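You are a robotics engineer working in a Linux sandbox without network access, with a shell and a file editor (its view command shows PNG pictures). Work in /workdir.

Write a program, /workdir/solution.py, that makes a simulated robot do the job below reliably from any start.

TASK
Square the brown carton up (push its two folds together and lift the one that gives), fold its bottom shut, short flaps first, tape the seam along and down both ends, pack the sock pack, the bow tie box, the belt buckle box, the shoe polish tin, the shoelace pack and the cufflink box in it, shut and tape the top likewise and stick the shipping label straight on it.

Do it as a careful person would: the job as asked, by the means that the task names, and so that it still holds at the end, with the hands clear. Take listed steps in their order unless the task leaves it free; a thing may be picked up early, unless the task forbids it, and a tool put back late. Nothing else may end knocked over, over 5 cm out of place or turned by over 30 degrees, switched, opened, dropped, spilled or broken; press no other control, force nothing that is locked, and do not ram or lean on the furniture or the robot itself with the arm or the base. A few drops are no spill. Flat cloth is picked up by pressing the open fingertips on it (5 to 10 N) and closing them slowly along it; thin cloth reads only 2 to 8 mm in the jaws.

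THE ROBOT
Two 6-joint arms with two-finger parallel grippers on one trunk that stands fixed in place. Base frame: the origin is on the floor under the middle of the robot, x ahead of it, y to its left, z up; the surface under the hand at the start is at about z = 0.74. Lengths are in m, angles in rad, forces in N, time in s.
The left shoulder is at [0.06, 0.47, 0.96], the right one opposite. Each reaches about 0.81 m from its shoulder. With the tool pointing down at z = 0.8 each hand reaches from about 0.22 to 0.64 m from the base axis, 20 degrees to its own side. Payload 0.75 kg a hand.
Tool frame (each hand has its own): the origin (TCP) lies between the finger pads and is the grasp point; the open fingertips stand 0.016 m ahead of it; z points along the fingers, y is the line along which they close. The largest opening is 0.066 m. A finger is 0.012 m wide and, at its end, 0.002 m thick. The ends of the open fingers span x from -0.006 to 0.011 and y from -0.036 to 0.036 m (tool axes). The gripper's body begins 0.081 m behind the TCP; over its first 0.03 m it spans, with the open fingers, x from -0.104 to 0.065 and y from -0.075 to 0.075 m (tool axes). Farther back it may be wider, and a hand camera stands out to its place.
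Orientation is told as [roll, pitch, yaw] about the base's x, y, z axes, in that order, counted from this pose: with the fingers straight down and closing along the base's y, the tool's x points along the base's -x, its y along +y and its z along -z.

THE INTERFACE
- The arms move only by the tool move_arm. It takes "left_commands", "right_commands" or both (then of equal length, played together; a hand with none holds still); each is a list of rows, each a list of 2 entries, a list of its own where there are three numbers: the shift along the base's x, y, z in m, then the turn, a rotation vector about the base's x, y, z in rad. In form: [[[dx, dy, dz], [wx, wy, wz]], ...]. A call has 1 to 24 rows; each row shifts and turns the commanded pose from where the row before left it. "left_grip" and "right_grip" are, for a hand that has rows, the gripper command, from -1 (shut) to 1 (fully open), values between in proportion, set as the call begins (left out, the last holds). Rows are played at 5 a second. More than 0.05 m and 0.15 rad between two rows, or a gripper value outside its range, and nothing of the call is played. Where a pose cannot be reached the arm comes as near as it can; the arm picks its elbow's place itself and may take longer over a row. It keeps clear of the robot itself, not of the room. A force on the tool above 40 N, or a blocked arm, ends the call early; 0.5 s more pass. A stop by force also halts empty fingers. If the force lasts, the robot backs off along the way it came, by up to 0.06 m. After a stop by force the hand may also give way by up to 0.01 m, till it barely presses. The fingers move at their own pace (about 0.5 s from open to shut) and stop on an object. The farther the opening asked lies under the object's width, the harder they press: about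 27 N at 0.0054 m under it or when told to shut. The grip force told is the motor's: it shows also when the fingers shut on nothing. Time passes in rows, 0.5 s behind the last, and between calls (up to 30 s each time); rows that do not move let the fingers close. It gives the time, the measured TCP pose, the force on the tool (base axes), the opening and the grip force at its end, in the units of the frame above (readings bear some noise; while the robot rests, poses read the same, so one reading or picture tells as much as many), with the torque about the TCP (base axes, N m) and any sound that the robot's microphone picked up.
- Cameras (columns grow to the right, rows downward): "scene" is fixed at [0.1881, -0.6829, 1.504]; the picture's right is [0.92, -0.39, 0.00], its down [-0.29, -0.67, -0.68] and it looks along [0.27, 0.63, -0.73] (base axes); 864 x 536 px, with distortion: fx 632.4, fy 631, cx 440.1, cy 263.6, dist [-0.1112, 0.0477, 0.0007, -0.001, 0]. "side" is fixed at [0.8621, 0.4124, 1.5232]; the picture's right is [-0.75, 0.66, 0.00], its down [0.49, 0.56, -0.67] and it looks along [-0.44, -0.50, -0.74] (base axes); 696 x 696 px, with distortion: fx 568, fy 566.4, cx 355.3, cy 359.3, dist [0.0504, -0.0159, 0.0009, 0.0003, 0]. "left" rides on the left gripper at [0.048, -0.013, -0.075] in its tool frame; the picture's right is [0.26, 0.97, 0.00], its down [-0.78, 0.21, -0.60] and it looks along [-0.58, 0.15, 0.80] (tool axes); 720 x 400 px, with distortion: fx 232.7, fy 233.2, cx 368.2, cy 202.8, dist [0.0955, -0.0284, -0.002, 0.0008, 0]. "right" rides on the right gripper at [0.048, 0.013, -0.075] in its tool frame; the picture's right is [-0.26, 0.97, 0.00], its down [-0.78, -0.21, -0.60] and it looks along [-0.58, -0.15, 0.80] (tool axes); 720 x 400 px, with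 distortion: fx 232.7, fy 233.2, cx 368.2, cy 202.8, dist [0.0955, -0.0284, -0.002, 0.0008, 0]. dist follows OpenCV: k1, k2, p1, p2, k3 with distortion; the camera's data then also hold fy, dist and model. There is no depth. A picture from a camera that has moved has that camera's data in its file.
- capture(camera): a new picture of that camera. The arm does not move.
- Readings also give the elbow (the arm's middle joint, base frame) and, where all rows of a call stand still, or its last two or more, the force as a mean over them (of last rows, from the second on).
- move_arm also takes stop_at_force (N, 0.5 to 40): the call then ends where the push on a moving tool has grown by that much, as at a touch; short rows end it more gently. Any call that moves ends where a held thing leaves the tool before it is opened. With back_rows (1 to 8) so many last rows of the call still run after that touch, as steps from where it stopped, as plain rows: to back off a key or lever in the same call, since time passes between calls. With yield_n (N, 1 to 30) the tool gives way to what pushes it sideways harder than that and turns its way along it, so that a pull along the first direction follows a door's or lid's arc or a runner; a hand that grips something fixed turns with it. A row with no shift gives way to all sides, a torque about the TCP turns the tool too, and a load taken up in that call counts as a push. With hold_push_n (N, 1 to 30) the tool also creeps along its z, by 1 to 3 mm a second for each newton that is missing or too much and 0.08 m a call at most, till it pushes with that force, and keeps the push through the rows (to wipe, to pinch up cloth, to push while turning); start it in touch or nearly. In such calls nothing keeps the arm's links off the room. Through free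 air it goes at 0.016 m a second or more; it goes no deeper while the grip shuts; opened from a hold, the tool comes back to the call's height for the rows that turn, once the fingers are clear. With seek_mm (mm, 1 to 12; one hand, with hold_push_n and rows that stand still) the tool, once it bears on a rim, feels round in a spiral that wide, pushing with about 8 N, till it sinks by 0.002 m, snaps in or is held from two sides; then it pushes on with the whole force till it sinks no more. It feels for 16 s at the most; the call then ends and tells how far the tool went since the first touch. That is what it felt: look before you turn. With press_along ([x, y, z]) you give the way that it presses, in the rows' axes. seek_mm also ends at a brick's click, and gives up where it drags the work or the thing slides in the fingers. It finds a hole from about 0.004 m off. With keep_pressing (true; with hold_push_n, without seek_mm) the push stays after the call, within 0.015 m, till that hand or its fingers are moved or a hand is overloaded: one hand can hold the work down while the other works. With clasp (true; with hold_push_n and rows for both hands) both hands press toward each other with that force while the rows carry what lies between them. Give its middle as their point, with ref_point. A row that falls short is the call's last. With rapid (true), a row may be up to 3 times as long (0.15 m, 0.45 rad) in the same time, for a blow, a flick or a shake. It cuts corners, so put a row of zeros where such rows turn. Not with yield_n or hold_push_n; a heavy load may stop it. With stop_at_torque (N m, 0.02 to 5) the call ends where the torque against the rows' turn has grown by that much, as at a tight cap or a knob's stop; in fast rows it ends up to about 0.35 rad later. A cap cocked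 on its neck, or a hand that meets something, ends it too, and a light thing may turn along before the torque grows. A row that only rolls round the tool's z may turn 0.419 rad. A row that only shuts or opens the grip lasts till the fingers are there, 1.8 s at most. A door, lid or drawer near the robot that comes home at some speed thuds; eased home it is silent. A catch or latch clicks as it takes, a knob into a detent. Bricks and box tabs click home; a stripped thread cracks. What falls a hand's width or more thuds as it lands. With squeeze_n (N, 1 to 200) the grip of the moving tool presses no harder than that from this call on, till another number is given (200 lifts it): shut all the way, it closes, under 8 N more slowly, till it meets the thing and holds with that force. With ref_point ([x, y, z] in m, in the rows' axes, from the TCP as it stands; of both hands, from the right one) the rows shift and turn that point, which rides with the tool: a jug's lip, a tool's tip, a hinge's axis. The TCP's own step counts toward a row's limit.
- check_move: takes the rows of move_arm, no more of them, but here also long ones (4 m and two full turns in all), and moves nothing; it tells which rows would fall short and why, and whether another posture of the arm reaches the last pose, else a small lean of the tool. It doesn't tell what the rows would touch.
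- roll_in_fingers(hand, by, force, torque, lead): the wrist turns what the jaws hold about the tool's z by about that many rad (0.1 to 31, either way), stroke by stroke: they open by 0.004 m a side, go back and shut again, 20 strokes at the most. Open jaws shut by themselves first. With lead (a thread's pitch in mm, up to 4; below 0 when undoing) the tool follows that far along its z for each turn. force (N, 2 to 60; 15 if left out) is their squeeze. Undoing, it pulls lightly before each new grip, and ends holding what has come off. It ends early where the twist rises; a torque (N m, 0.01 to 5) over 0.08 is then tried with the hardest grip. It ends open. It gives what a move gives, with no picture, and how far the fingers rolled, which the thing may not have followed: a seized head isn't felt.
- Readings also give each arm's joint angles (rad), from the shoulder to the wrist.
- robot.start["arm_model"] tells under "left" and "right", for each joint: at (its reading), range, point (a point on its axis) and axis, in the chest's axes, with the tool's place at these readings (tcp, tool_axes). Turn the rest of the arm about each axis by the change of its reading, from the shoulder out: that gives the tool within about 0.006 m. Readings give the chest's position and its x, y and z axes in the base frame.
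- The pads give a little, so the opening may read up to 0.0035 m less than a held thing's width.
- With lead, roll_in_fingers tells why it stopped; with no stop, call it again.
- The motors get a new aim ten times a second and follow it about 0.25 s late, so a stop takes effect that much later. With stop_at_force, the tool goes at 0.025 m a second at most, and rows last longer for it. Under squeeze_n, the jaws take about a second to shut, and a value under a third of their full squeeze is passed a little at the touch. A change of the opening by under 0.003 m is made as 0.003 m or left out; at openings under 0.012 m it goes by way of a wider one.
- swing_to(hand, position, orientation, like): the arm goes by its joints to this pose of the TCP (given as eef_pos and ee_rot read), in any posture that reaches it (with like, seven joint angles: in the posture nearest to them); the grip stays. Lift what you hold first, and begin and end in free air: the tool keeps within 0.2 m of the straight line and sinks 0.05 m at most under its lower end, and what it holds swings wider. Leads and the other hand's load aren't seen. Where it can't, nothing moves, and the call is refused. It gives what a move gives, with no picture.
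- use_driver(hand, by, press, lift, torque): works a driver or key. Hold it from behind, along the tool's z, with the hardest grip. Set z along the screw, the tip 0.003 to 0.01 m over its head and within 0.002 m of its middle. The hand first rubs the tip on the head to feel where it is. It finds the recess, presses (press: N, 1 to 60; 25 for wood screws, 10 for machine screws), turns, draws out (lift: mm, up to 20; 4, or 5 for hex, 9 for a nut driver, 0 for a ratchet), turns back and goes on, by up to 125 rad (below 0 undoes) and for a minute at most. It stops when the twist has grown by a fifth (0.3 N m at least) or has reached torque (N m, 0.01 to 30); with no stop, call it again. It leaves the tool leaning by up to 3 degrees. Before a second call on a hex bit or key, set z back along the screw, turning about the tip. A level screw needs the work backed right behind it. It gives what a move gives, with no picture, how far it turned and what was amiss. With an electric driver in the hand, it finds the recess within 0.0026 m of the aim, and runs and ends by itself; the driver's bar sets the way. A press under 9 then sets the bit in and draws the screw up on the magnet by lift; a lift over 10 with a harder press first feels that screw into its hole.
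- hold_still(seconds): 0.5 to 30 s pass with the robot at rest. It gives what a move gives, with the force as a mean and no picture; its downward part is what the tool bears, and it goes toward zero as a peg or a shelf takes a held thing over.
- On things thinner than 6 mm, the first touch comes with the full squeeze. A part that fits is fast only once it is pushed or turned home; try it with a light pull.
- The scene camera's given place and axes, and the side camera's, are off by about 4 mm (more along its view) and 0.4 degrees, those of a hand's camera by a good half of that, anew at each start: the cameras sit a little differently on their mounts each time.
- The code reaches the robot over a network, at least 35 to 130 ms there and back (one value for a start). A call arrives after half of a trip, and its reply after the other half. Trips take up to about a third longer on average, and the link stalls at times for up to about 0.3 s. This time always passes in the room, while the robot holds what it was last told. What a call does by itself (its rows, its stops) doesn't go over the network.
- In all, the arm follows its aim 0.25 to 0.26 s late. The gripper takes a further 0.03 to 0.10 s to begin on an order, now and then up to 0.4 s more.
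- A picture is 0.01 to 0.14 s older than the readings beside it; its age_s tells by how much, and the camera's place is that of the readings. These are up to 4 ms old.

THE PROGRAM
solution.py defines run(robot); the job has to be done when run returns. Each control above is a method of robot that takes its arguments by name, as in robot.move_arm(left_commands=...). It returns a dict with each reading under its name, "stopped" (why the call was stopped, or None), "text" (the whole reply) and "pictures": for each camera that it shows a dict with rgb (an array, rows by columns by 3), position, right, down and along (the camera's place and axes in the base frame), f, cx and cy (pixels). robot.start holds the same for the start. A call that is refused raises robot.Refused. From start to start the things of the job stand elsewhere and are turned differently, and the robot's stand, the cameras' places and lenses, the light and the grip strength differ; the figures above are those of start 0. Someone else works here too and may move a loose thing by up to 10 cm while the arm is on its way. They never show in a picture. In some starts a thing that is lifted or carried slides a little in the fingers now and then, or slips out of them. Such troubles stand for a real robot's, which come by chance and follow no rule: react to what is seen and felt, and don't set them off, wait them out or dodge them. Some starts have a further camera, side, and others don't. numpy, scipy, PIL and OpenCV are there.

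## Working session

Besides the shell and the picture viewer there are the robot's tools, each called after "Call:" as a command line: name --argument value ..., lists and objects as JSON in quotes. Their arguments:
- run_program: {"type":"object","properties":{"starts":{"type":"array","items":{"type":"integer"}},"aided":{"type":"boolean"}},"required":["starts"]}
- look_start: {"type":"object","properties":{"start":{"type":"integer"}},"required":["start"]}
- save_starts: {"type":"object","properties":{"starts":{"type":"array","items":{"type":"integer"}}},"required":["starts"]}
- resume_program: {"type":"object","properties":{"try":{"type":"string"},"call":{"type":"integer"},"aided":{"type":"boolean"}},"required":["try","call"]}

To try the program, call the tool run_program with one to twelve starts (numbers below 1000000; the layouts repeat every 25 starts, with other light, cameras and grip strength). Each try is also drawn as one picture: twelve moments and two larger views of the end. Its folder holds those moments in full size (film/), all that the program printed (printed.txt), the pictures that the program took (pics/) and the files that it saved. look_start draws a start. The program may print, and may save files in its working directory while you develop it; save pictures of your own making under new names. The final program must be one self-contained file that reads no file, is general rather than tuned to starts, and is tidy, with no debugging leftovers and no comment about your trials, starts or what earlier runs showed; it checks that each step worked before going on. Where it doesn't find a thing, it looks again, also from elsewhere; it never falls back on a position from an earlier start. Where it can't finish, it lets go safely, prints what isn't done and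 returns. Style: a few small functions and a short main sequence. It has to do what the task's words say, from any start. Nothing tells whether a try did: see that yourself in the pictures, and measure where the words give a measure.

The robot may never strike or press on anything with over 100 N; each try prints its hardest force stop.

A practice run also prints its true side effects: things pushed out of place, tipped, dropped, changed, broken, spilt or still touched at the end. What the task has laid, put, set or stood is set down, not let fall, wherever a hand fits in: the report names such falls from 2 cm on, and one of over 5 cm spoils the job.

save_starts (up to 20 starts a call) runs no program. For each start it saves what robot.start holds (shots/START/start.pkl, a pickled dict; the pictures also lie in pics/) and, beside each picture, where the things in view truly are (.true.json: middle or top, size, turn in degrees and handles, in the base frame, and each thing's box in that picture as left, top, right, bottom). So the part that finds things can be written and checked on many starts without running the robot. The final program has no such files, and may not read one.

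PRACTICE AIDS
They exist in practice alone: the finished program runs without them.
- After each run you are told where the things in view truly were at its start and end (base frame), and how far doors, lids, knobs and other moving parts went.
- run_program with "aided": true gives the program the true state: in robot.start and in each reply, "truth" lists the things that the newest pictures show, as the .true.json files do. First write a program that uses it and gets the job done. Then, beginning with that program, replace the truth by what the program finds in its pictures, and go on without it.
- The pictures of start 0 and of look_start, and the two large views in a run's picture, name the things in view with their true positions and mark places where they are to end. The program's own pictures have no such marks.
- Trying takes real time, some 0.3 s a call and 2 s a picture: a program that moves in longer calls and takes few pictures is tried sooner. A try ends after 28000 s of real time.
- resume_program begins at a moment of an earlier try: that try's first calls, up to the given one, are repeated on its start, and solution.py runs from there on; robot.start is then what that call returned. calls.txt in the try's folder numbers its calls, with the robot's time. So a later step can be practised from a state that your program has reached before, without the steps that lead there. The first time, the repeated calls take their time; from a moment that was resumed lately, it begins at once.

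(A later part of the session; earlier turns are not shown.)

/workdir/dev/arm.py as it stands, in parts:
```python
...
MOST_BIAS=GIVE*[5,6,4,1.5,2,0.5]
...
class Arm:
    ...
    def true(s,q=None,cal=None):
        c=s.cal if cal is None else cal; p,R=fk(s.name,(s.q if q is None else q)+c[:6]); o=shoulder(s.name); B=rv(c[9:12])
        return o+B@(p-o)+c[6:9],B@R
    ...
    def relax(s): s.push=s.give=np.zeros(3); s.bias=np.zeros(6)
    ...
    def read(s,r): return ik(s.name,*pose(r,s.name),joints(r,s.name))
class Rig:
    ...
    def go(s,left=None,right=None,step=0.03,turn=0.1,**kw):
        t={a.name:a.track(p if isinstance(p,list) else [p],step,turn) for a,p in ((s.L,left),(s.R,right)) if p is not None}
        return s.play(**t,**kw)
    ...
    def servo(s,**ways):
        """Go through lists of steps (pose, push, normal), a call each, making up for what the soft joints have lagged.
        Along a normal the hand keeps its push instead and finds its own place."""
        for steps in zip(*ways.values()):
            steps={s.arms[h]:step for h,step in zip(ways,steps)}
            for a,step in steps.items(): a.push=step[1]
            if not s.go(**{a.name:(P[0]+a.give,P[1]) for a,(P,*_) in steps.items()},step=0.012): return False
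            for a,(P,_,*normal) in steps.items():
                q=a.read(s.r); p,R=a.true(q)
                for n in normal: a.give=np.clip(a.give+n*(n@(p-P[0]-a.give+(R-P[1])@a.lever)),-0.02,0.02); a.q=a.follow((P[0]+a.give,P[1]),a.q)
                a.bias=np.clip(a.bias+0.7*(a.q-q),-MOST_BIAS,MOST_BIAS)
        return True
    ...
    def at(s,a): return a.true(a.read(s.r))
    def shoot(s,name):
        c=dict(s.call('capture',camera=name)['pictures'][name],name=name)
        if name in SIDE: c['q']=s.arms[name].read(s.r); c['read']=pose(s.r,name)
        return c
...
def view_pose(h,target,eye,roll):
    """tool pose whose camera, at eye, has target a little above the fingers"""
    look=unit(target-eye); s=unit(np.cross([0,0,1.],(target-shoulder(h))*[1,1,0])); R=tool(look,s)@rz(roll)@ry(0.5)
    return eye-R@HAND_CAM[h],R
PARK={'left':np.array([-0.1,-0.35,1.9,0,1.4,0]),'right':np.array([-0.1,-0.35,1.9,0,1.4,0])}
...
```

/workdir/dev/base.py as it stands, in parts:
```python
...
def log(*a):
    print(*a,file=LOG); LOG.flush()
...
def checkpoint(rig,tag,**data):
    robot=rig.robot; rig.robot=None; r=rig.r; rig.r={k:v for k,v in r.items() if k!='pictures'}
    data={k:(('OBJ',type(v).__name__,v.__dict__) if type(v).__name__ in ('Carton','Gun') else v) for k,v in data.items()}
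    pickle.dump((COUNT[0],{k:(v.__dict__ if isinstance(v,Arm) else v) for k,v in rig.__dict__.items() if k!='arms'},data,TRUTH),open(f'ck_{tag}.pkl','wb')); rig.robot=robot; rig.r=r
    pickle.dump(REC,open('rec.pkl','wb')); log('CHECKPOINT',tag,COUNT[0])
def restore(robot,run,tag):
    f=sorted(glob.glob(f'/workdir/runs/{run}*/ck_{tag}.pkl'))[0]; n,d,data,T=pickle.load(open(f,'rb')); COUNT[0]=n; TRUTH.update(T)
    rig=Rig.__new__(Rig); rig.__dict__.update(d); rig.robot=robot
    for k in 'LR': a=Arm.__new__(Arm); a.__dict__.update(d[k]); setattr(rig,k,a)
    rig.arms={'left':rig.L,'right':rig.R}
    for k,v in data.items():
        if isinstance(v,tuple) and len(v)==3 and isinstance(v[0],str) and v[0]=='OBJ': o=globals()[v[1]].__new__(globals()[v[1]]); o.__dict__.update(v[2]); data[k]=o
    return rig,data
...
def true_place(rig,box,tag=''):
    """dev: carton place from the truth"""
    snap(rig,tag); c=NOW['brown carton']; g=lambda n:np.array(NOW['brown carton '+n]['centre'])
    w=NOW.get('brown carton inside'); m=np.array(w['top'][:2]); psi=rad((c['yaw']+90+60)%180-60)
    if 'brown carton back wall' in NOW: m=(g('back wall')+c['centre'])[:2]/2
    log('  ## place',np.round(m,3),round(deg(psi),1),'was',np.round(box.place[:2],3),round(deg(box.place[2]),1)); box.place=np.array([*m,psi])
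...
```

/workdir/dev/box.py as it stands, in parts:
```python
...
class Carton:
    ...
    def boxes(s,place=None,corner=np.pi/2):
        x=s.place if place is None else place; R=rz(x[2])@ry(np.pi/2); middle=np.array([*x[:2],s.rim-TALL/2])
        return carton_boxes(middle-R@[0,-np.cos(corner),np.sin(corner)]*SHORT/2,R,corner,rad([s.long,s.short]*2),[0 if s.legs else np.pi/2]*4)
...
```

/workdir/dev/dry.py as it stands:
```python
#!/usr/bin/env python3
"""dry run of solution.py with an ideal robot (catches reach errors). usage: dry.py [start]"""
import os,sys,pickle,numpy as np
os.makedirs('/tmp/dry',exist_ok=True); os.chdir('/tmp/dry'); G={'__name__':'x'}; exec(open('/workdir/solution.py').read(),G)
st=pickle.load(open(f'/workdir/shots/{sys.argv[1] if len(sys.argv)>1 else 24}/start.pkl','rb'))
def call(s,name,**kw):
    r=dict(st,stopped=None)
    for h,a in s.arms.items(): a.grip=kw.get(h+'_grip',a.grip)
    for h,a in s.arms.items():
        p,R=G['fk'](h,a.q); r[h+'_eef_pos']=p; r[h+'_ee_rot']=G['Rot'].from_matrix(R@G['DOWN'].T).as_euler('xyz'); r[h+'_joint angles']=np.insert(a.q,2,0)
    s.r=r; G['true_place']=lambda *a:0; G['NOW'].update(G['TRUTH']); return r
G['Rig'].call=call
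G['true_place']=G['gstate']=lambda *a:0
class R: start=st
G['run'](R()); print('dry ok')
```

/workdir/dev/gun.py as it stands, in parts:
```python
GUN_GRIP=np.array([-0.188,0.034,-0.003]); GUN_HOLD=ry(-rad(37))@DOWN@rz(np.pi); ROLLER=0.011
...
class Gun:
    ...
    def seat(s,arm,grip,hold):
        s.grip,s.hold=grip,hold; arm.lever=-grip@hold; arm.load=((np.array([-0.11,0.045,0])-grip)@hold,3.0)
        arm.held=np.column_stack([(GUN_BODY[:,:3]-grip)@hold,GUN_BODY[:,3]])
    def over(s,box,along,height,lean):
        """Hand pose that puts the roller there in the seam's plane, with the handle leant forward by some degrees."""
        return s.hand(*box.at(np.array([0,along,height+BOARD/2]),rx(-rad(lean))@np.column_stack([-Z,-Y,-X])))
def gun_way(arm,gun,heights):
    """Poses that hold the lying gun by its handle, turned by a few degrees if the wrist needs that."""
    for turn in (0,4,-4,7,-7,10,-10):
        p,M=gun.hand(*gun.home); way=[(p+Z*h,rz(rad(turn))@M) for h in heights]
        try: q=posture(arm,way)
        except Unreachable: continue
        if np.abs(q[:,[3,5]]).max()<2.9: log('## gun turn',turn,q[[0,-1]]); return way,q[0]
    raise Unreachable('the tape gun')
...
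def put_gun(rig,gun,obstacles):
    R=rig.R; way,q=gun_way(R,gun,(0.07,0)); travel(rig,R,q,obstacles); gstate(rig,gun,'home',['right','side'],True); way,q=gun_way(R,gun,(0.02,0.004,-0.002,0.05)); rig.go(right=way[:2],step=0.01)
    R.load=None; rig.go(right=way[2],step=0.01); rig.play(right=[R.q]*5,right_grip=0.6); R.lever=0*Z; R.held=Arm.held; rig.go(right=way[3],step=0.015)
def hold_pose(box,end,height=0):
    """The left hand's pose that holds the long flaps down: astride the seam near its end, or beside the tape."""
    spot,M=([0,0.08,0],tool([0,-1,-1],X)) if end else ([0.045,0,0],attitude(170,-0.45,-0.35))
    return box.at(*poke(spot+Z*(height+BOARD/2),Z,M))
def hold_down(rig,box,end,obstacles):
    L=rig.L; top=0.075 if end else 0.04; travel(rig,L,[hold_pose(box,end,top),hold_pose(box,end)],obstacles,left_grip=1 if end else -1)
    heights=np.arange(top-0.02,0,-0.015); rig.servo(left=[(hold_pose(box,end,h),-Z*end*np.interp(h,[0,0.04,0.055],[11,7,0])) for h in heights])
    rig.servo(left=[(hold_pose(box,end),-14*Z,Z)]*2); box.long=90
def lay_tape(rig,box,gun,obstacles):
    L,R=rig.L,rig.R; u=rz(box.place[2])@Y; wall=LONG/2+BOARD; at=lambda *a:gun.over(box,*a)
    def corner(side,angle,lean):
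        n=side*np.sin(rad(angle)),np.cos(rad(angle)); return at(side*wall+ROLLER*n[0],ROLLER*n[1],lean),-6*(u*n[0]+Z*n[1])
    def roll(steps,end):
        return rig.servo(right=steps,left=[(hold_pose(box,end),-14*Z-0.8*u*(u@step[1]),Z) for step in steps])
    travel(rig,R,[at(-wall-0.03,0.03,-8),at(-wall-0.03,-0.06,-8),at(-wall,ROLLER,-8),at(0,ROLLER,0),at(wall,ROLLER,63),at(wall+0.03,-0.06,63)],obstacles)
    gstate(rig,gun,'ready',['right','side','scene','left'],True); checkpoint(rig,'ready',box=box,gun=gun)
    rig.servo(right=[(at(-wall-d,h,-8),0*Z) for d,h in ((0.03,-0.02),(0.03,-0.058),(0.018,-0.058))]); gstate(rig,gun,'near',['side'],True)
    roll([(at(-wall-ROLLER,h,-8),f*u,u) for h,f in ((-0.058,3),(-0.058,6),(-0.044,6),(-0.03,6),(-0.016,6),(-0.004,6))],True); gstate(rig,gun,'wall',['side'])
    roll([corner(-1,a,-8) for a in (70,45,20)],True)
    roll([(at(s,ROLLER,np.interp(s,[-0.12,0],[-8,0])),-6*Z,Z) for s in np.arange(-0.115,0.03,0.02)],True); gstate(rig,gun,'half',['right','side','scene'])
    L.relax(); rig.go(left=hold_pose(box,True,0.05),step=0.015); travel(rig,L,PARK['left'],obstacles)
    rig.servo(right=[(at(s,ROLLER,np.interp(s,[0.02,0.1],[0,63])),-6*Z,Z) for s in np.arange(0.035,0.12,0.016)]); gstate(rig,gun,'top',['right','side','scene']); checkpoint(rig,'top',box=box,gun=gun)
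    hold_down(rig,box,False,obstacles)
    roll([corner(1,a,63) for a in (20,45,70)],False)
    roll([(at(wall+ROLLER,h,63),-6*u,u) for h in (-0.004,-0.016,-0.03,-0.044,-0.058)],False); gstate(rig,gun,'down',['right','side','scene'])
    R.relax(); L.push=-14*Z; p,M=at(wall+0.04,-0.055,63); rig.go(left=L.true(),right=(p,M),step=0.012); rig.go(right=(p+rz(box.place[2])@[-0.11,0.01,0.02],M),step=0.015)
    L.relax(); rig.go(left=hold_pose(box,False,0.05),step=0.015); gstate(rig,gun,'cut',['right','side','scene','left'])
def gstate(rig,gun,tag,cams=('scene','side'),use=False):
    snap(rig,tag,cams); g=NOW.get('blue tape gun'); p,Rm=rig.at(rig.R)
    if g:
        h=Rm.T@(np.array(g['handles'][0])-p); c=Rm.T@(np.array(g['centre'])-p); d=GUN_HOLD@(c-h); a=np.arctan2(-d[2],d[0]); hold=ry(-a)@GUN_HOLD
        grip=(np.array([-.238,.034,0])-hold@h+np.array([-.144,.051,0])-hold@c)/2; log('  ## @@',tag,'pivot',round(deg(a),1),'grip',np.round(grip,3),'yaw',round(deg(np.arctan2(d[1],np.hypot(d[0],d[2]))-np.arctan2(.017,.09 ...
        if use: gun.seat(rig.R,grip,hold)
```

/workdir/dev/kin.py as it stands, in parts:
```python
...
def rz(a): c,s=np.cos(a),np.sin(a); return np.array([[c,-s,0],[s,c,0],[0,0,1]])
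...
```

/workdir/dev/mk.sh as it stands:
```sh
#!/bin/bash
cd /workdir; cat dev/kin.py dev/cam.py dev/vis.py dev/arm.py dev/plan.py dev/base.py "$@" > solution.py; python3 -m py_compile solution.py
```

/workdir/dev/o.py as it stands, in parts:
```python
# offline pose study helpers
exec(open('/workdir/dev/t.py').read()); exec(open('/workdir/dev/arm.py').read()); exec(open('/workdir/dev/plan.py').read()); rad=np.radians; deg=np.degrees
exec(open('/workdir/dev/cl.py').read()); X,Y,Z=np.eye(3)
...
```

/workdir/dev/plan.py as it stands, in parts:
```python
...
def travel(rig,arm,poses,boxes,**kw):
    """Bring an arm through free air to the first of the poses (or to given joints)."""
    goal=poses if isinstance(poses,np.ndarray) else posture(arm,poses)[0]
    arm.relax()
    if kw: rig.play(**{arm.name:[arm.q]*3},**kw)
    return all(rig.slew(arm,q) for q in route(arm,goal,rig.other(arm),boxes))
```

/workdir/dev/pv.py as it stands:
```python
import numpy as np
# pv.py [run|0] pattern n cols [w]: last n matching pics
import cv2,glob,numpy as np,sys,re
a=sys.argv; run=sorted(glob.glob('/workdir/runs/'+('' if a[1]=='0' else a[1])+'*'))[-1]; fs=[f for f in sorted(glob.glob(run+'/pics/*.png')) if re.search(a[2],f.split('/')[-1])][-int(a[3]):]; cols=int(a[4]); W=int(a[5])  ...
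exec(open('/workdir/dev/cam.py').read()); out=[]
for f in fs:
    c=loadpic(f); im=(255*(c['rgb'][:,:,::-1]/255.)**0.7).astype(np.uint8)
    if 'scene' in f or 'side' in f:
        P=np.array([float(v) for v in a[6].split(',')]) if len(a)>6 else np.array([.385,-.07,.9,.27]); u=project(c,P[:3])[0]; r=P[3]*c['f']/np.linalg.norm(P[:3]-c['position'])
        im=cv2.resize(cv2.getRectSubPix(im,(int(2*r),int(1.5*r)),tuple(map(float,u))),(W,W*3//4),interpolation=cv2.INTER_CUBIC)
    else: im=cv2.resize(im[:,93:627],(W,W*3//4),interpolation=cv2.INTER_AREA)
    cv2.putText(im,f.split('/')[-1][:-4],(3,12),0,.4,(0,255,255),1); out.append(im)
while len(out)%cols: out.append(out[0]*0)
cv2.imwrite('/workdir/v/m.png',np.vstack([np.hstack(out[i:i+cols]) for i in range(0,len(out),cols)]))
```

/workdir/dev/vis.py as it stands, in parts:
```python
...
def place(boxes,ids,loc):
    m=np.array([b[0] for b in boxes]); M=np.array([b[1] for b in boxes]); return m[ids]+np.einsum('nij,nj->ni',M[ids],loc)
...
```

Call:
resume_program --try "051_start24" --call 187 --aided true

```text
start 24: the program ran to its end; ended at 410 s after 109 calls; force stops 0; side effects: none; picture: runs/052_start24/film.png
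truly, at the start (base frame, m): brown carton middle [0.43, -0.035, 0.742], turned -90.0 degrees; sock pack middle [0.289, 0.184, 0.759], turned 62.0 degrees; brown carton inside top [0.383, -0.035, 0.828], turned -90.0 degrees; bow tie box middle [0.507, 0.162, 0.753], turned 92.0 degrees; belt buckle box middle [0.39, 0.277, 0.752], turned -87.0 degrees; shoe polish tin middle [0.467, 0.264, 0.751], turned 97.0 degrees; shoelace pack middle [0.601, 0.116, 0.75], turned -1.0 degrees; cufflink box middle [0.305, 0.275, 0.755], turned -95.0 degrees; shipping label middle [0.59, 0.225, 0.815], turned -90.0 degrees; small sail middle [0.355, 0.381, 0.779], turned -90.0 degrees; small sail middle [0.355, 0.436, 0.779], turned -90.0 degrees; topmast middle [0.49, 0.355, 0.783], turned -70.0 degrees; brown carton front bottom flap middle [0.334, -0.035, 0.742], turned to 0.0 degrees (shut 90.0, open 0.0); brown carton back bottom flap middle [0.334, -0.205, 0.752], turned to 0.0 degrees (shut 90.0, open 0.0); brown carton left bottom flap middle [0.338, 0.0, 0.749], turned to 0.0 degrees (shut 90.0, open 0.0); brown carton back wall middle [0.43, -0.205, 0.752], turned to 178.0 degrees (shut 90.0, open 0.0)
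truly, at the end (base frame, m): brown carton middle [0.339, -0.136, 0.879], turned -33.0 degrees; sock pack middle [0.289, 0.184, 0.759], turned 62.0 degrees; brown carton inside top [0.386, -0.063, 0.926], turned -33.0 degrees; bow tie box middle [0.507, 0.163, 0.753], turned 92.0 degrees; belt buckle box middle [0.39, 0.277, 0.752], turned -87.0 degrees; shoe polish tin middle [0.467, 0.264, 0.751], turned 97.0 degrees; shoelace pack middle [0.603, 0.117, 0.75], turned -2.0 degrees; cufflink box middle [0.305, 0.275, 0.755], turned -95.0 degrees; shipping label middle [0.59, 0.225, 0.815], turned -90.0 degrees; small sail middle [0.355, 0.491, 0.779], turned -90.0 degrees; small sail middle [0.355, 0.436, 0.779], turned -90.0 degrees; small sail middle [0.355, 0.381, 0.779], turned -90.0 degrees; sail stand middle [0.355, 0.435, 0.77], turned -90.0 degrees; blue tape gun middle [0.439, -0.444, 0.769], turned 9.0 degrees; topmast middle [0.49, 0.475, 0.783], turned -90.0 degrees; model cannon middle [0.306, 0.632, 0.751], turned -115.0 degrees
truly, parts that move: brown carton front bottom flap turns from 90 (shut) to 0 (open) degrees: 0 at the start, -19.2 to 90.6 on the way, 90.5 at the end; brown carton back bottom flap turns from 90 (shut) to 0 (open) degrees: 0 at the start, -15.3 to 90.6 on the way, 90.6 at the end; brown carton left bottom flap turns from 90 (shut) to 0 (open) degrees: 0 at the start, 0 to 163.6 on the way, 97 at the end; brown carton back wall turns from 90 (shut) to 0 (open) degrees: 178 at the start, 89.9 to 178 on the way, 90 at the end; brown carton right bottom flap turns from 90 (shut) to 0 (open) degrees: 0 at the start, 0 to 156.1 on the way, 95.6 at the end; brown carton right wall turns from 90 (shut) to 0 (open) degrees: 85.3 at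 the start, 85.1 to 90.1 on the way, 90 at the end; brown carton left wall turns from 90 (shut) to 0 (open) degrees: 85.3 at the start, 85.1 to 90.1 on the way, 90 at the end; brown carton left top flap turns from 90 (shut) to 0 (open) degrees: 0 at the start, 0 to 0 on the way, 0 at the end
```

```bash
cd /workdir; cat > dev/ls <<'E'
#!/bin/bash
W=400 /workdir/dev/lg "${1:-.}" $2 | sed 's/ rot .*//; s/inside \[[^]]*\]//; s/at \[[^]]*\]//; s/| top . . . . //; s/| gun None//' | awk '/^[0-9]+ [lr] /{printf "%s; ",$0; n=1; next}{if(n)print ""; n=0; print}' | sed 's/  */ /g; s/\[ /[/g; s/ \]/]/g; s/ err /e/g; s/ felt /f/g'
E
chmod +x dev/ls; dev/ls
```

```text
188 re[-5 0 1]f[1.2 0.5 -1.1]; 189 le[1 2 -8]f[-4.1 4.8 2.2]; 190 le[-2 2 1]f[-3.4 5.7 0.4]; 191 le[-2 -1 -1]f[-2.3 5.6 0.2]; 192 le[-3 0 0]f[-0.6 2.6 -0.5]; 193 le[-4 3 -11]f[-1.2 4.5 -5.4]; 194 le[0 2 -6]f[-4.2 9. -1.9]; 195 le[1 3 -4]f[-6.1 11.6 -3.7]; 196 le[0 1 2]f[-6.9 13.3 -11.]; 197 le[0 1 0]f[-9.4 17.5 -11.1]; 
 ## 199 hold ([0.338,-0.141,0.879],-33.0,90) | wall . 90.1 | bot 90.5 97.1 90.5 93.7 
 ## place [0.385 -0.068] 57.0 was [0.386 -0.067] 57.0
## gun turn 4 [[-0.0124 0.1063 2.6201 2.6704 0.2396 0.2585]
 [-0.0148 0.3413 2.6129 2.8621 0.4572 0.053]]
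200 re[-8 -2 0]f[7. 1.2 -1.1]; 201 re[10 11 11]f[12.1 -3.6 -49.7]; 202 re[-3 3 -5]f[-16.8 -2.9 5.8]; 203 re[-3 2 -2]f[14.1 7.6 49.9]; 
 ## 204 above ([0.338,-0.141,0.879],-33.0,90) | wall . 90 | bot 90.5 97.1 90.5 . | gun ([0.439,-0.443,0.769],5.0,0,[[0.347,-0.468,0.769]])
 ## @@ above pivot -0.2 grip [-0.191 0.036 0.045] yaw -4.2
205 re[-1 0 2]f[5.2 0.5 -10.8]; 206 re[1 -2 1]f[1.3 1.7 -3.8]; 
 ## 208 gripped ([0.338,-0.141,0.879],-33.0,90) | wall . 90 | bot 90.5 97.1 90.5 . | gun ([0.439,-0.441,0.769],7.0,0,[[0.348,-0.47,0.769]])
 ## @@ gripped pivot 0.3 grip [-0.188 0.032 -0.002] yaw -1.1
209 re[-1 0 0]f[3.6 0.6 -8.2]; 210 re[-3 5 2]f[353.7 119.5 -44.6]; 211 re[-9 18 -45]f[-31. -21.3 -65.]; 212 re[-3 -1 1]f[2.4 0.6 -1.]; 213 re[-5 2 2]f[1.7 0.4 -0.9]; 
 ## 217 ready ([0.338,-0.141,0.879],-33.0,90) | wall . 90 | bot 90.5 97.1 90.5 . | gun ([0.571,-0.18,1.099],109.0,96,[[0.561,-0.185,1.194]])
 ## @@ ready pivot 5.9 grip [-0.191 0.037 0.001] yaw 1.5
CHECKPOINT ready 217
218 re[-4 -1 1]f[0.3 0.3 1.4]; 219 re[-1 1 0]f[1.7 0.8 -0.1]; 220 re[1 -1 -4]f[-2.1 -1.5 1.]; 
 ## 221 near ([0.338,-0.141,0.879],-33.0,90) | wall . 90 | bot 90.5 97.1 90.5 . | gun ([0.564,-0.187,1.007],148.0,90,[[0.56,-0.184,1.102]])
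 ## @@ near pivot 5.7 grip [-0.191 0.036 -0.001] yaw 1.0
222 le[1 1 0]f[-7.8 16.3 -10.5]; 222 re[-2 1 -1]f[-1.7 1.6 1.]; 223 le[0 0 0]f[-1. 6.1 -11.]; 223 re[-4 4 -1]f[-5.5 1.6 4.2]; 224 le[0 0 0]f[-0.6 5.3 -9.5]; 224 re[-3 4 0]f[-4.3 2.5 1.2]; 
 !! ['heard: rip']
225 le[0 -1 0]f[0.4 3.8 -10.6]; 225 re[-4 2 -1]f[-5.9 1.2 4.2]; 226 le[0 -1 0]f[1.1 2.7 -10.6]; 226 re[-3 2 -1]f[-7.6 -0. 3.9]; 227 le[0 -1 0]f[2. 1.4 -10.8]; 227 re[-1 1 -2]f[-6.5 1.2 3.1]; 
 !! ['heard: rip']
 ## 228 wall ([0.337,-0.143,0.879],-33.0,90) | wall . 90 | bot 90.5 97.1 90.5 . | gun ([0.543,-0.17,1.065],117.0,90,[[0.529,-0.161,1.158]])
 ## @@ wall pivot 5.9 grip [-0.191 0.038 -0.] yaw 7.9
229 le[0 -1 0]f[2.4 0.4 -10.9]; 229 re[0 -1 -4]f[-8. 0.2 2.4]; 230 le[0 -1 0]f[2.9 -1.4 -12.9]; 230 re[-1 -3 -2]f[-4.1 2.2 -0.8]; 231 le[0 -1 0]f[-3.4 8.5 -14.1]; 231 re[-1 -1 0]f[-1.1 1.9 -3.3]; 
 !! ['heard: rip']
232 le[0 -1 0]f[-7.7 14.4 -14.9]; 232 re[8 -8 -1]f[-4.8 -0.5 -3.4]; 233 le[0 0 0]f[-8.3 15.4 -11.8]; 233 re[12 -16 4]f[-7.6 2.4 -2.2]; 234 le[1 1 0]f[-6.9 12.3 -10.7]; 234 re[-15 15 -2]f[-1.8 -2. -3.1]; 
 !! ['heard: snap,rip']
235 le[1 1 0]f[-5.9 10.2 -9.7]; 235 re[-3 2 -1]f[-2.8 -2.2 -3.9]; 236 le[1 1 0]f[-6.4 10.7 -8.8]; 236 re[-3 0 0]f[-2.3 -2. -4.9]; 
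 !! ['heard: rip']
237 le[1 1 0]f[-4.4 6.9 -12.1]; 237 re[1 -1 0]f[-4.4 -3.9 -5.9]; 
 !! ['heard: rip']
238 le[1 1 0]f[-4.7 7.2 -12.1]; 238 re[-2 1 0]f[-2.6 -2.5 -5.5]; 239 le[1 1 0]f[-5. 7.5 -13.5]; 239 re[-1 0 0]f[0.8 2. -8.1]; 
 !! ['heard: rip']
 ## 242 half ([0.338,-0.142,0.879],-33.0,90) | wall . 90 | bot 90.6 97 90.6 . | gun ([0.389,-0.071,1.086],-132.0,89,[[0.375,-0.061,1.18]])
 ## @@ half pivot 5.7 grip [-0.193 0.035 -0.] yaw 0.2
243 le[0 1 1]f[-0.4 0.7 2.6]; 244 le[0 2 2]f[-2.3 3. -1.2]; 245 le[-2 0 -3]f[-10.9 -0.9 3.7]; 246 re[0 1 -1]f[-1.6 -1.4 -6.1]; 247 re[0 0 -1]f[-1.5 -1.3 -7.7]; 
 !! ['heard: rip']
248 re[-1 1 -2]f[0.6 1.6 -8.3]; 
 !! ['heard: rip']
249 re[1 -2 -2]f[-2.2 -2.8 -6.3]; 250 re[-3 -1 -3]f[0.7 0.5 -7.9]; 
 !! ['heard: rip']
251 re[-3 1 -13]f[-0.2 -2.1 -2.]; 
 ## 254 top ([0.339,-0.14,0.879],-33.0,90) | wall . 90 | bot . 97 . . | gun ([0.185,0.066,1.037],-34.0,89,[[0.109,0.116,1.065]])
 ## @@ top pivot 5.5 grip [-0.193 0.031 0.004] yaw 0.4
CHECKPOINT top 254
255 le[-4 -1 -4]f[-6.9 -0.3 4.1]; 256 le[49 116 35]f[16.2 -52.9 -18.9]; 257 le[-2 1 3]f[7.5 -10.3 -2.9]; 258 le[-3 1 1]f[1.7 -1.8 -1.8]; 259 le[-1 0 1]f[3.9 -5. -2.2]; 260 le[-3 -4 -1]f[-0.4 2.9 -15.6]; 261 le[-3 -4 0]f[2.2 0.3 -17.3]; 262 le[-3 -3 0]f[1.2 1.8 -17.9]; 262 re[6 -2 -14]f[1.2 1. 0.4]; 263 le[-3 -3 0]f[-0.6 4. -18.6]; 263 re[10 -2 -2]f[1.4 1.4 1.7]; 264 le[-2 -2 0]f[-1.2 4.7 -18.5]; 264 re[12 -2 5]f[0.3 0.6 2.6]; 265 le[-2 -2 0]f[-2.3 6.5 -17.1]; 265 re[4 -1 6]f[0.4 -0.6 0.6]; 266 le[-2 -2 0]f[-2.2 6.9 -16.9]; 266 re[0 -1 -2]f[1.7 -0.3 -1.5]; 267 le[-2 -2 0]f[-1.3 5.9 -17.]; 267 re[3 -2 3]f[1.7 0.5 -2.4]; 268 le[-2 -1 0]f[-1. 5.7 -17.]; 268 re[3 -3 0]f[2.1 1.5 -1.7]; 269 le[-1 -1 0]f[-0.8 5.6 -17.]; 269 re[1 -3 1]f[2.2 -0.1 -1.5]; 
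 ## 272 down ([0.338,-0.141,0.879],-33.0,90) | wall . 90 | bot 90.5 97 90.6 95.5 | gun ([0.186,0.064,0.971],-33.0,90,[[0.11,0.114,0.998]])
 ## @@ down pivot 5.4 grip [-0.193 0.031 0.004] yaw 0.1
273 le[-1 0 0]f[1.6 5. -16.2]; 273 re[-3 -1 2]f[0.8 -0.1 -0.2]; 274 re[0 -5 -1]f[1.2 1.5 -0.5]; 
 !! ['heard: snap']
275 le[-1 3 -4]f[-2.5 3.3 2.2]; 
 ## 279 cut ([0.339,-0.136,0.879],-33.0,90) | wall . 90 | bot 90.5 97 90.6 95.6 | gun ([0.098,-0.012,1.013],-34.0,89,[[0.022,0.039,1.04]])
 ## @@ cut pivot 5.1 grip [-0.194 0.031 0.005] yaw 0.0
280 le[63 -76 5]f[-34.9 43.7 9.7]; 281 le[-4 1 -2]f[-4.4 -1.2 2.3]; 
## gun turn 4 [[-0.0165 0.0234 2.6817 2.7165 0.3182 0.2133]
 [-0.0202 0.3816 2.6702 2.8937 0.653 0.0112]]
282 re[-1 -2 -1]f[0.9 1.4 -1.1]; 283 re[-3 -3 -1]f[0.1 1.3 0.6]; 284 re[-4 -2 -2]f[10.6 7.5 0.7]; 285 re[-4 -3 -3]f[-153. -46.9 74.5]; 286 re[-4 0 -2]f[105.7 54.6 -109.8]; 
 ## 288 home ([0.339,-0.136,0.879],-33.0,90) | wall . . | bot . . . . | top 0.2 . . . | gun ([0.433,-0.435,0.83],9.0,12,[[0.345,-0.466,0.849]])
 ## @@ home pivot 17.0 grip [-0.192 0.031 -0.003] yaw 0.1
## gun turn 4 [[-0.0783 0.4417 2.7432 2.8586 0.9791 -0.0245]
 [-0.0764 0.2654 2.7673 2.8322 0.8312 0.0216]]
289 re[2 -1 0]f[-6.6 -0.2 3.7]; 290 re[1 -2 1]f[-0.3 0.4 2.9]; 291 re[1 -2 2]f[4.3 0.9 -1.5]; 292 re[0 1 2]f[6.8 0.2 -8.8]; 293 re[5 92 -48]f[-98.4 -53.4 -139.5]; 294 re[-5 0 1]f[3.5 0.1 -1.5]; 
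 ## 296 done ([0.339,-0.136,0.879],-33.0,90) | wall . . | bot . . . . | gun ([0.439,-0.444,0.769],9.0,0,[[0.349,-0.475,0.769]])
 ## place [0.386 -0.063] 57.0 was [0.385 -0.068] 57.0
CHECKPOINT taped 296
```

```bash
cd /workdir; python3 dev/pv.py 052 'side' 9 3 500 .385,-.07,.95,.27; cp v/m.png v/a.png; python3 dev/pv.py 052 'right|left' 10 4 400; cp v/m.png v/b.png
```

```text
(no output)
```

View /workdir/v/a.png

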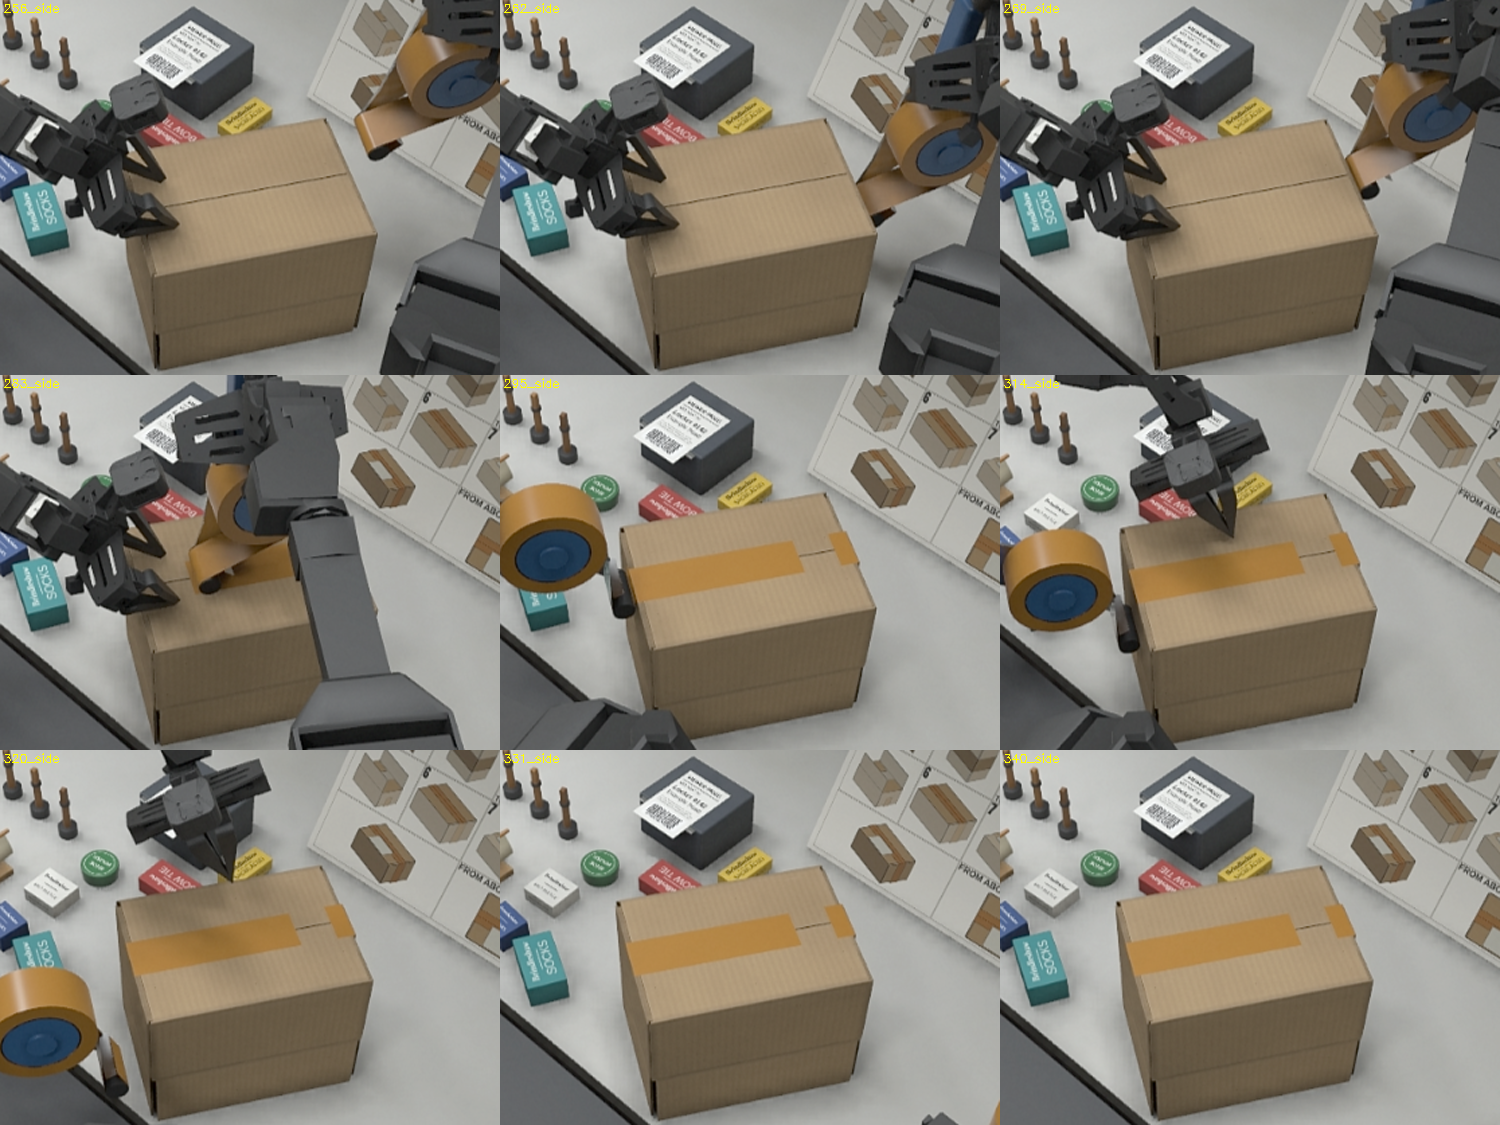

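View /workdir/v/b.png

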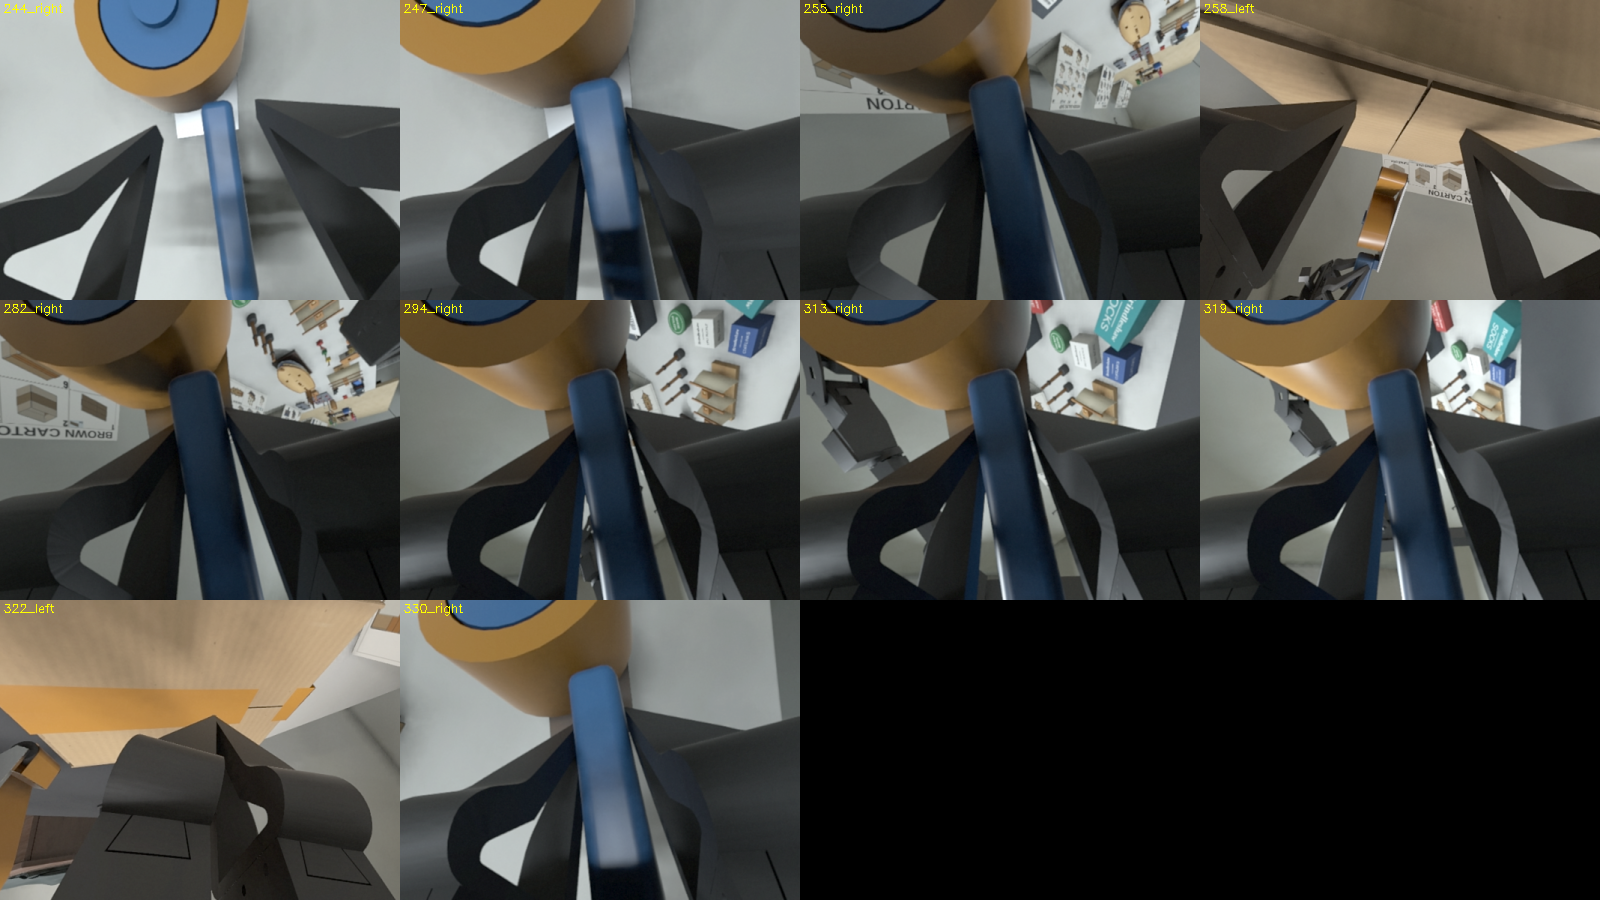

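```bash
cd /workdir; W=300 dev/lg '^2(2[0-9]|3[0-6]|51|6[2-9]) r' | sed 's/ q \[.*F/ F/'
```

```text
220 r at [ 0.557 -0.181 1.056] err [ 1 -1 -4] felt [-2.1 -1.5 1. ] rot [ 2 3 -6] w 0.0217 F [15.6,5.3,-2.4]
222 r at [ 0.549 -0.173 1.059] err [-2 1 -1] felt [-1.7 1.6 1. ] rot [-3 7 4] w 0.0217 F [16.3,4.3,-3.1]
223 r at [ 0.544 -0.169 1.059] err [-4 4 -1] felt [-5.5 1.6 4.2] rot [-4 2 2] w 0.0218 F [14.7,2.3,-2.7]
224 r at [ 0.541 -0.166 1.074] err [-3 4 0] felt [-4.3 2.5 1.2] rot [ 4 -2 9] w 0.0222 F [5.6,-1.9,-10.3]
225 r at [ 0.536 -0.165 1.088] err [-4 2 -1] felt [-5.9 1.2 4.2] rot [-3 -2 0] w 0.0226 F [6.6,-1.3,-11.0]
226 r at [ 0.534 -0.163 1.101] err [-3 2 -1] felt [-7.6 -0. 3.9] rot [ 2 -3 2] w 0.0229 F [4.7,-3.5,-9.9]
227 r at [ 0.532 -0.163 1.112] err [-1 1 -2] felt [-6.5 1.2 3.1] rot [-1 2 -1] w 0.0232 F [1.3,-4.2,-9.9]
229 r at [ 0.532 -0.163 1.118] err [ 0 -1 -4] felt [-8. 0.2 2.4] rot [-5 1 0] w 0.0232 F [-3.0,-6.3,-9.0]
230 r at [ 0.529 -0.164 1.123] err [-1 -3 -2] felt [-4.1 2.2 -0.8] rot [-10 6 -3] w 0.0232 F [5.2,-2.0,-6.5]
231 r at [ 0.526 -0.16 1.128] err [-1 -1 0] felt [-1.1 1.9 -3.3] rot [-3 5 -3] w 0.023 F [13.8,4.8,3.9]
232 r at [ 0.523 -0.16 1.129] err [ 8 -8 -1] felt [-4.8 -0.5 -3.4] rot [ -3 -14 -16] w 0.0229 F [14.1,3.0,2.8]
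233 r at [ 0.507 -0.154 1.133] err [ 12 -16 4] felt [-7.6 2.4 -2.2] rot [-18 -37 -27] w 0.0233 F [16.9,0.1,4.4]
234 r at [ 0.459 -0.11 1.13 ] err [-15 15 -2] felt [-1.8 -2. -3.1] rot [11 29 27] w 0.0217 F [9.9,6.1,3.0]
235 r at [ 0.45 -0.11 1.133] err [-3 2 -1] felt [-2.8 -2.2 -3.9] rot [4 7 4] w 0.0217 F [10.4,6.0,4.8]
236 r at [ 0.43 -0.099 1.134] err [-3 0 0] felt [-2.3 -2. -4.9] rot [2 5 1] w 0.0217 F [8.6,5.2,4.9]
251 r at [0.138 0.092 1.042] err [ -3 1 -13] felt [-0.2 -2.1 -2. ] rot [-8 21 4] w 0.0218 F [4.2,-14.0,-3.7]
262 r at [0.138 0.096 1.029] err [ 6 -2 -14] felt [1.2 1. 0.4] rot [ -9 17 -21] w 0.0217 F [3.6,-15.0,-3.9]
263 r at [0.138 0.098 1.038] err [10 -2 -2] felt [1.4 1.4 1.7] rot [ -3 3 -23] w 0.0217 F [3.3,-15.3,-4.8]
264 r at [0.138 0.099 1.042] err [12 -2 5] felt [0.3 0.6 2.6] rot [ 3 -5 -19] w 0.0217 F [4.0,-15.3,-5.2]
265 r at [0.129 0.101 1.035] err [ 4 -1 6] felt [ 0.4 -0.6 0.6] rot [ 4 -21 -1] w 0.0217 F [0.4,1.3,-1.0]
266 r at [0.13 0.098 1.015] err [ 0 -1 -2] felt [ 1.7 -0.3 -1.5] rot [-13 -15 10] w 0.0217 F [-2.6,5.5,-2.2]
267 r at [0.135 0.096 1.006] err [ 3 -2 3] felt [ 1.7 0.5 -2.4] rot [ 2 -6 -2] w 0.0217 F [-1.7,2.3,-0.9]
268 r at [0.139 0.092 0.989] err [ 3 -3 0] felt [ 2.1 1.5 -1.7] rot [-4 3 -6] w 0.0217 F [0.0,-0.8,-0.7]
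269 r at [0.14 0.09 0.976] err [ 1 -3 1] felt [ 2.2 -0.1 -1.5] rot [-1 -2 1] w 0.0217 F [-0.3,1.0,-0.7]
```

```bash
cd /workdir
python3 - <<'E'
s=open('/workdir/dev/arm.py').read()
s=s.replace("a.bias=np.clip(a.bias+0.7*(a.q-q),-MOST_BIAS,MOST_BIAS)","e=a.q-q; a.bias=np.clip(a.bias+0.7*e*(np.abs(e)>0.0015),-MOST_BIAS,MOST_BIAS)")
open('/workdir/dev/arm.py','w').write(s)
s=open('/workdir/dev/gun.py').read()
a=s.index('def lay_tape'); b=s.index('def gstate')
s=s[:a]+'''def lay_tape(rig,box,gun,obstacles,resume=False):
    L,R=rig.L,rig.R; u=rz(box.place[2])@Y; wall=LONG/2+BOARD; at=lambda *a:gun.over(box,*a)
    def roll(steps,end):
        return rig.servo(right=steps,left=[(hold_pose(box,end),-14*Z-0.8*u*(u@step[1]),Z) for step in steps])
    if not resume:
        travel(rig,R,[at(-wall-0.03,0.03,-8),at(-wall-0.03,-0.06,-8),at(-wall,ROLLER,-8),at(0,ROLLER,0),at(wall,ROLLER,63),at(wall+0.03,-0.06,63)],obstacles)
        gstate(rig,gun,'ready',['right','side','scene','left'],True); checkpoint(rig,'ready',box=box,gun=gun)
    rig.servo(right=[(at(-wall-d,h,-8),0*Z) for d,h in ((0.03,-0.02),(0.03,-0.058),(0.02,-0.058))]); shut=rig.r['right_width']
    for height in [-0.058]*6+[-0.046,-0.034,-0.022,-0.01,0]:
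        pried=rig.r['right_width']-shut; log('## pried',round(pried*1000,1),R.give@u)
        if height==-0.058 and pried>0.00015: continue
        R.give=R.give+u*np.clip(10*(0.0004-pried),-0.004,0.004); roll([(at(-wall-ROLLER-0.004,height,-8),4*u*(R.give@u>0.002))],True)
    gstate(rig,gun,'wall',['side','scene']); R.bias=np.zeros(6); R.give=R.give-u*0.005
    roll([(at(-wall-0.01,0.01,-8),u),(at(-wall-0.004,0.016,-8),0*Z),(at(-wall+0.004,0.014,-8),0*Z)],True); R.relax()
    roll([(at(s,ROLLER,np.interp(s,[-0.12,0],[-8,0])),-6*Z,Z) for s in np.linspace(-wall+0.006,0.03,9)],True); gstate(rig,gun,'half',['side','scene'])
    L.relax(); rig.go(left=hold_pose(box,True,0.05),step=0.015); travel(rig,L,PARK['left'],obstacles)
    rig.servo(right=[(at(s,ROLLER,np.interp(s,[0.04,0.115],[0,63])),-5*Z,Z) for s in np.linspace(0.045,wall-0.008,6)]); gstate(rig,gun,'top',['side','scene']); checkpoint(rig,'top',box=box,gun=gun)
    hold_down(rig,box,False,obstacles); R.bias=np.zeros(6)
    roll([(at(wall+0.002,ROLLER,63),-3*Z),(at(wall+0.012,0.008,63),0*Z),(at(wall+0.017,-0.004,63),0*Z)],False); R.bias=np.zeros(6)
    roll([(at(wall+ROLLER,h,63),-6*u,u) for h in (-0.004,-0.006,-0.018,-0.031,-0.044,-0.058)],False); gstate(rig,gun,'down',['side','scene'])
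    R.relax(); L.push=-14*Z; p,M=at(wall+0.04,-0.055,63); rig.go(left=L.true(),right=(p,M),step=0.012); rig.go(right=(p+rz(box.place[2])@[-0.11,0.01,0.02],M),step=0.015)
    L.relax(); rig.go(left=hold_pose(box,False,0.05),step=0.015); gstate(rig,gun,'cut',['side','scene','left'])
'''+s[b:]
s=s.replace("way,q=gun_way(R,gun,(0.07,0)); travel(rig,R,q,obstacles); gstate(rig,gun,'home',['right','side'],True); way,q=gun_way(R,gun,(0.02,0.004,-0.002,0.05)); rig.go(right=way[:2],step=0.01)","gun.seat(R,GUN_GRIP,GUN_HOLD); way,q=gun_way(R,gun,(0.11,0.004,-0.002,0.05)); travel(rig,R,q,obstacles); rig.go(right=way[1],step=0.012)")
open('/workdir/dev/gun.py','w').write(s)
E
cat > dev/f2.py <<'E'
def run(robot):
    rig,d=restore(robot,'052','ready'); box=d['box']; L,R=rig.L,rig.R; gun=d['gun']
    lay_tape(rig,box,gun,box.boxes(),True); travel(rig,L,PARK['left'],box.boxes()); put_gun(rig,gun,box.boxes()); travel(rig,R,PARK['right'],box.boxes()); true_place(rig,box,'done'); checkpoint(rig,'taped',box=box,gun=gun)
    for a,s in ((L,1),(R,-1)):
        for far in (0.3,0.27,0.24,0.21):
            try: travel(rig,a,[view_pose(a.name,box.at(np.array([0,s*.12,-.02]))[0],box.at(np.array([-0.1*(s<0),s*far,0.13]))[0],0)],box.boxes()); break
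            except Unreachable: pass
        rig.shoot(a.name); travel(rig,a,PARK[a.name],box.boxes())
E
dev/mk.sh dev/box.py dev/gun.py dev/f2.py; python3 dev/dry.py
```

```text
dry ok
```

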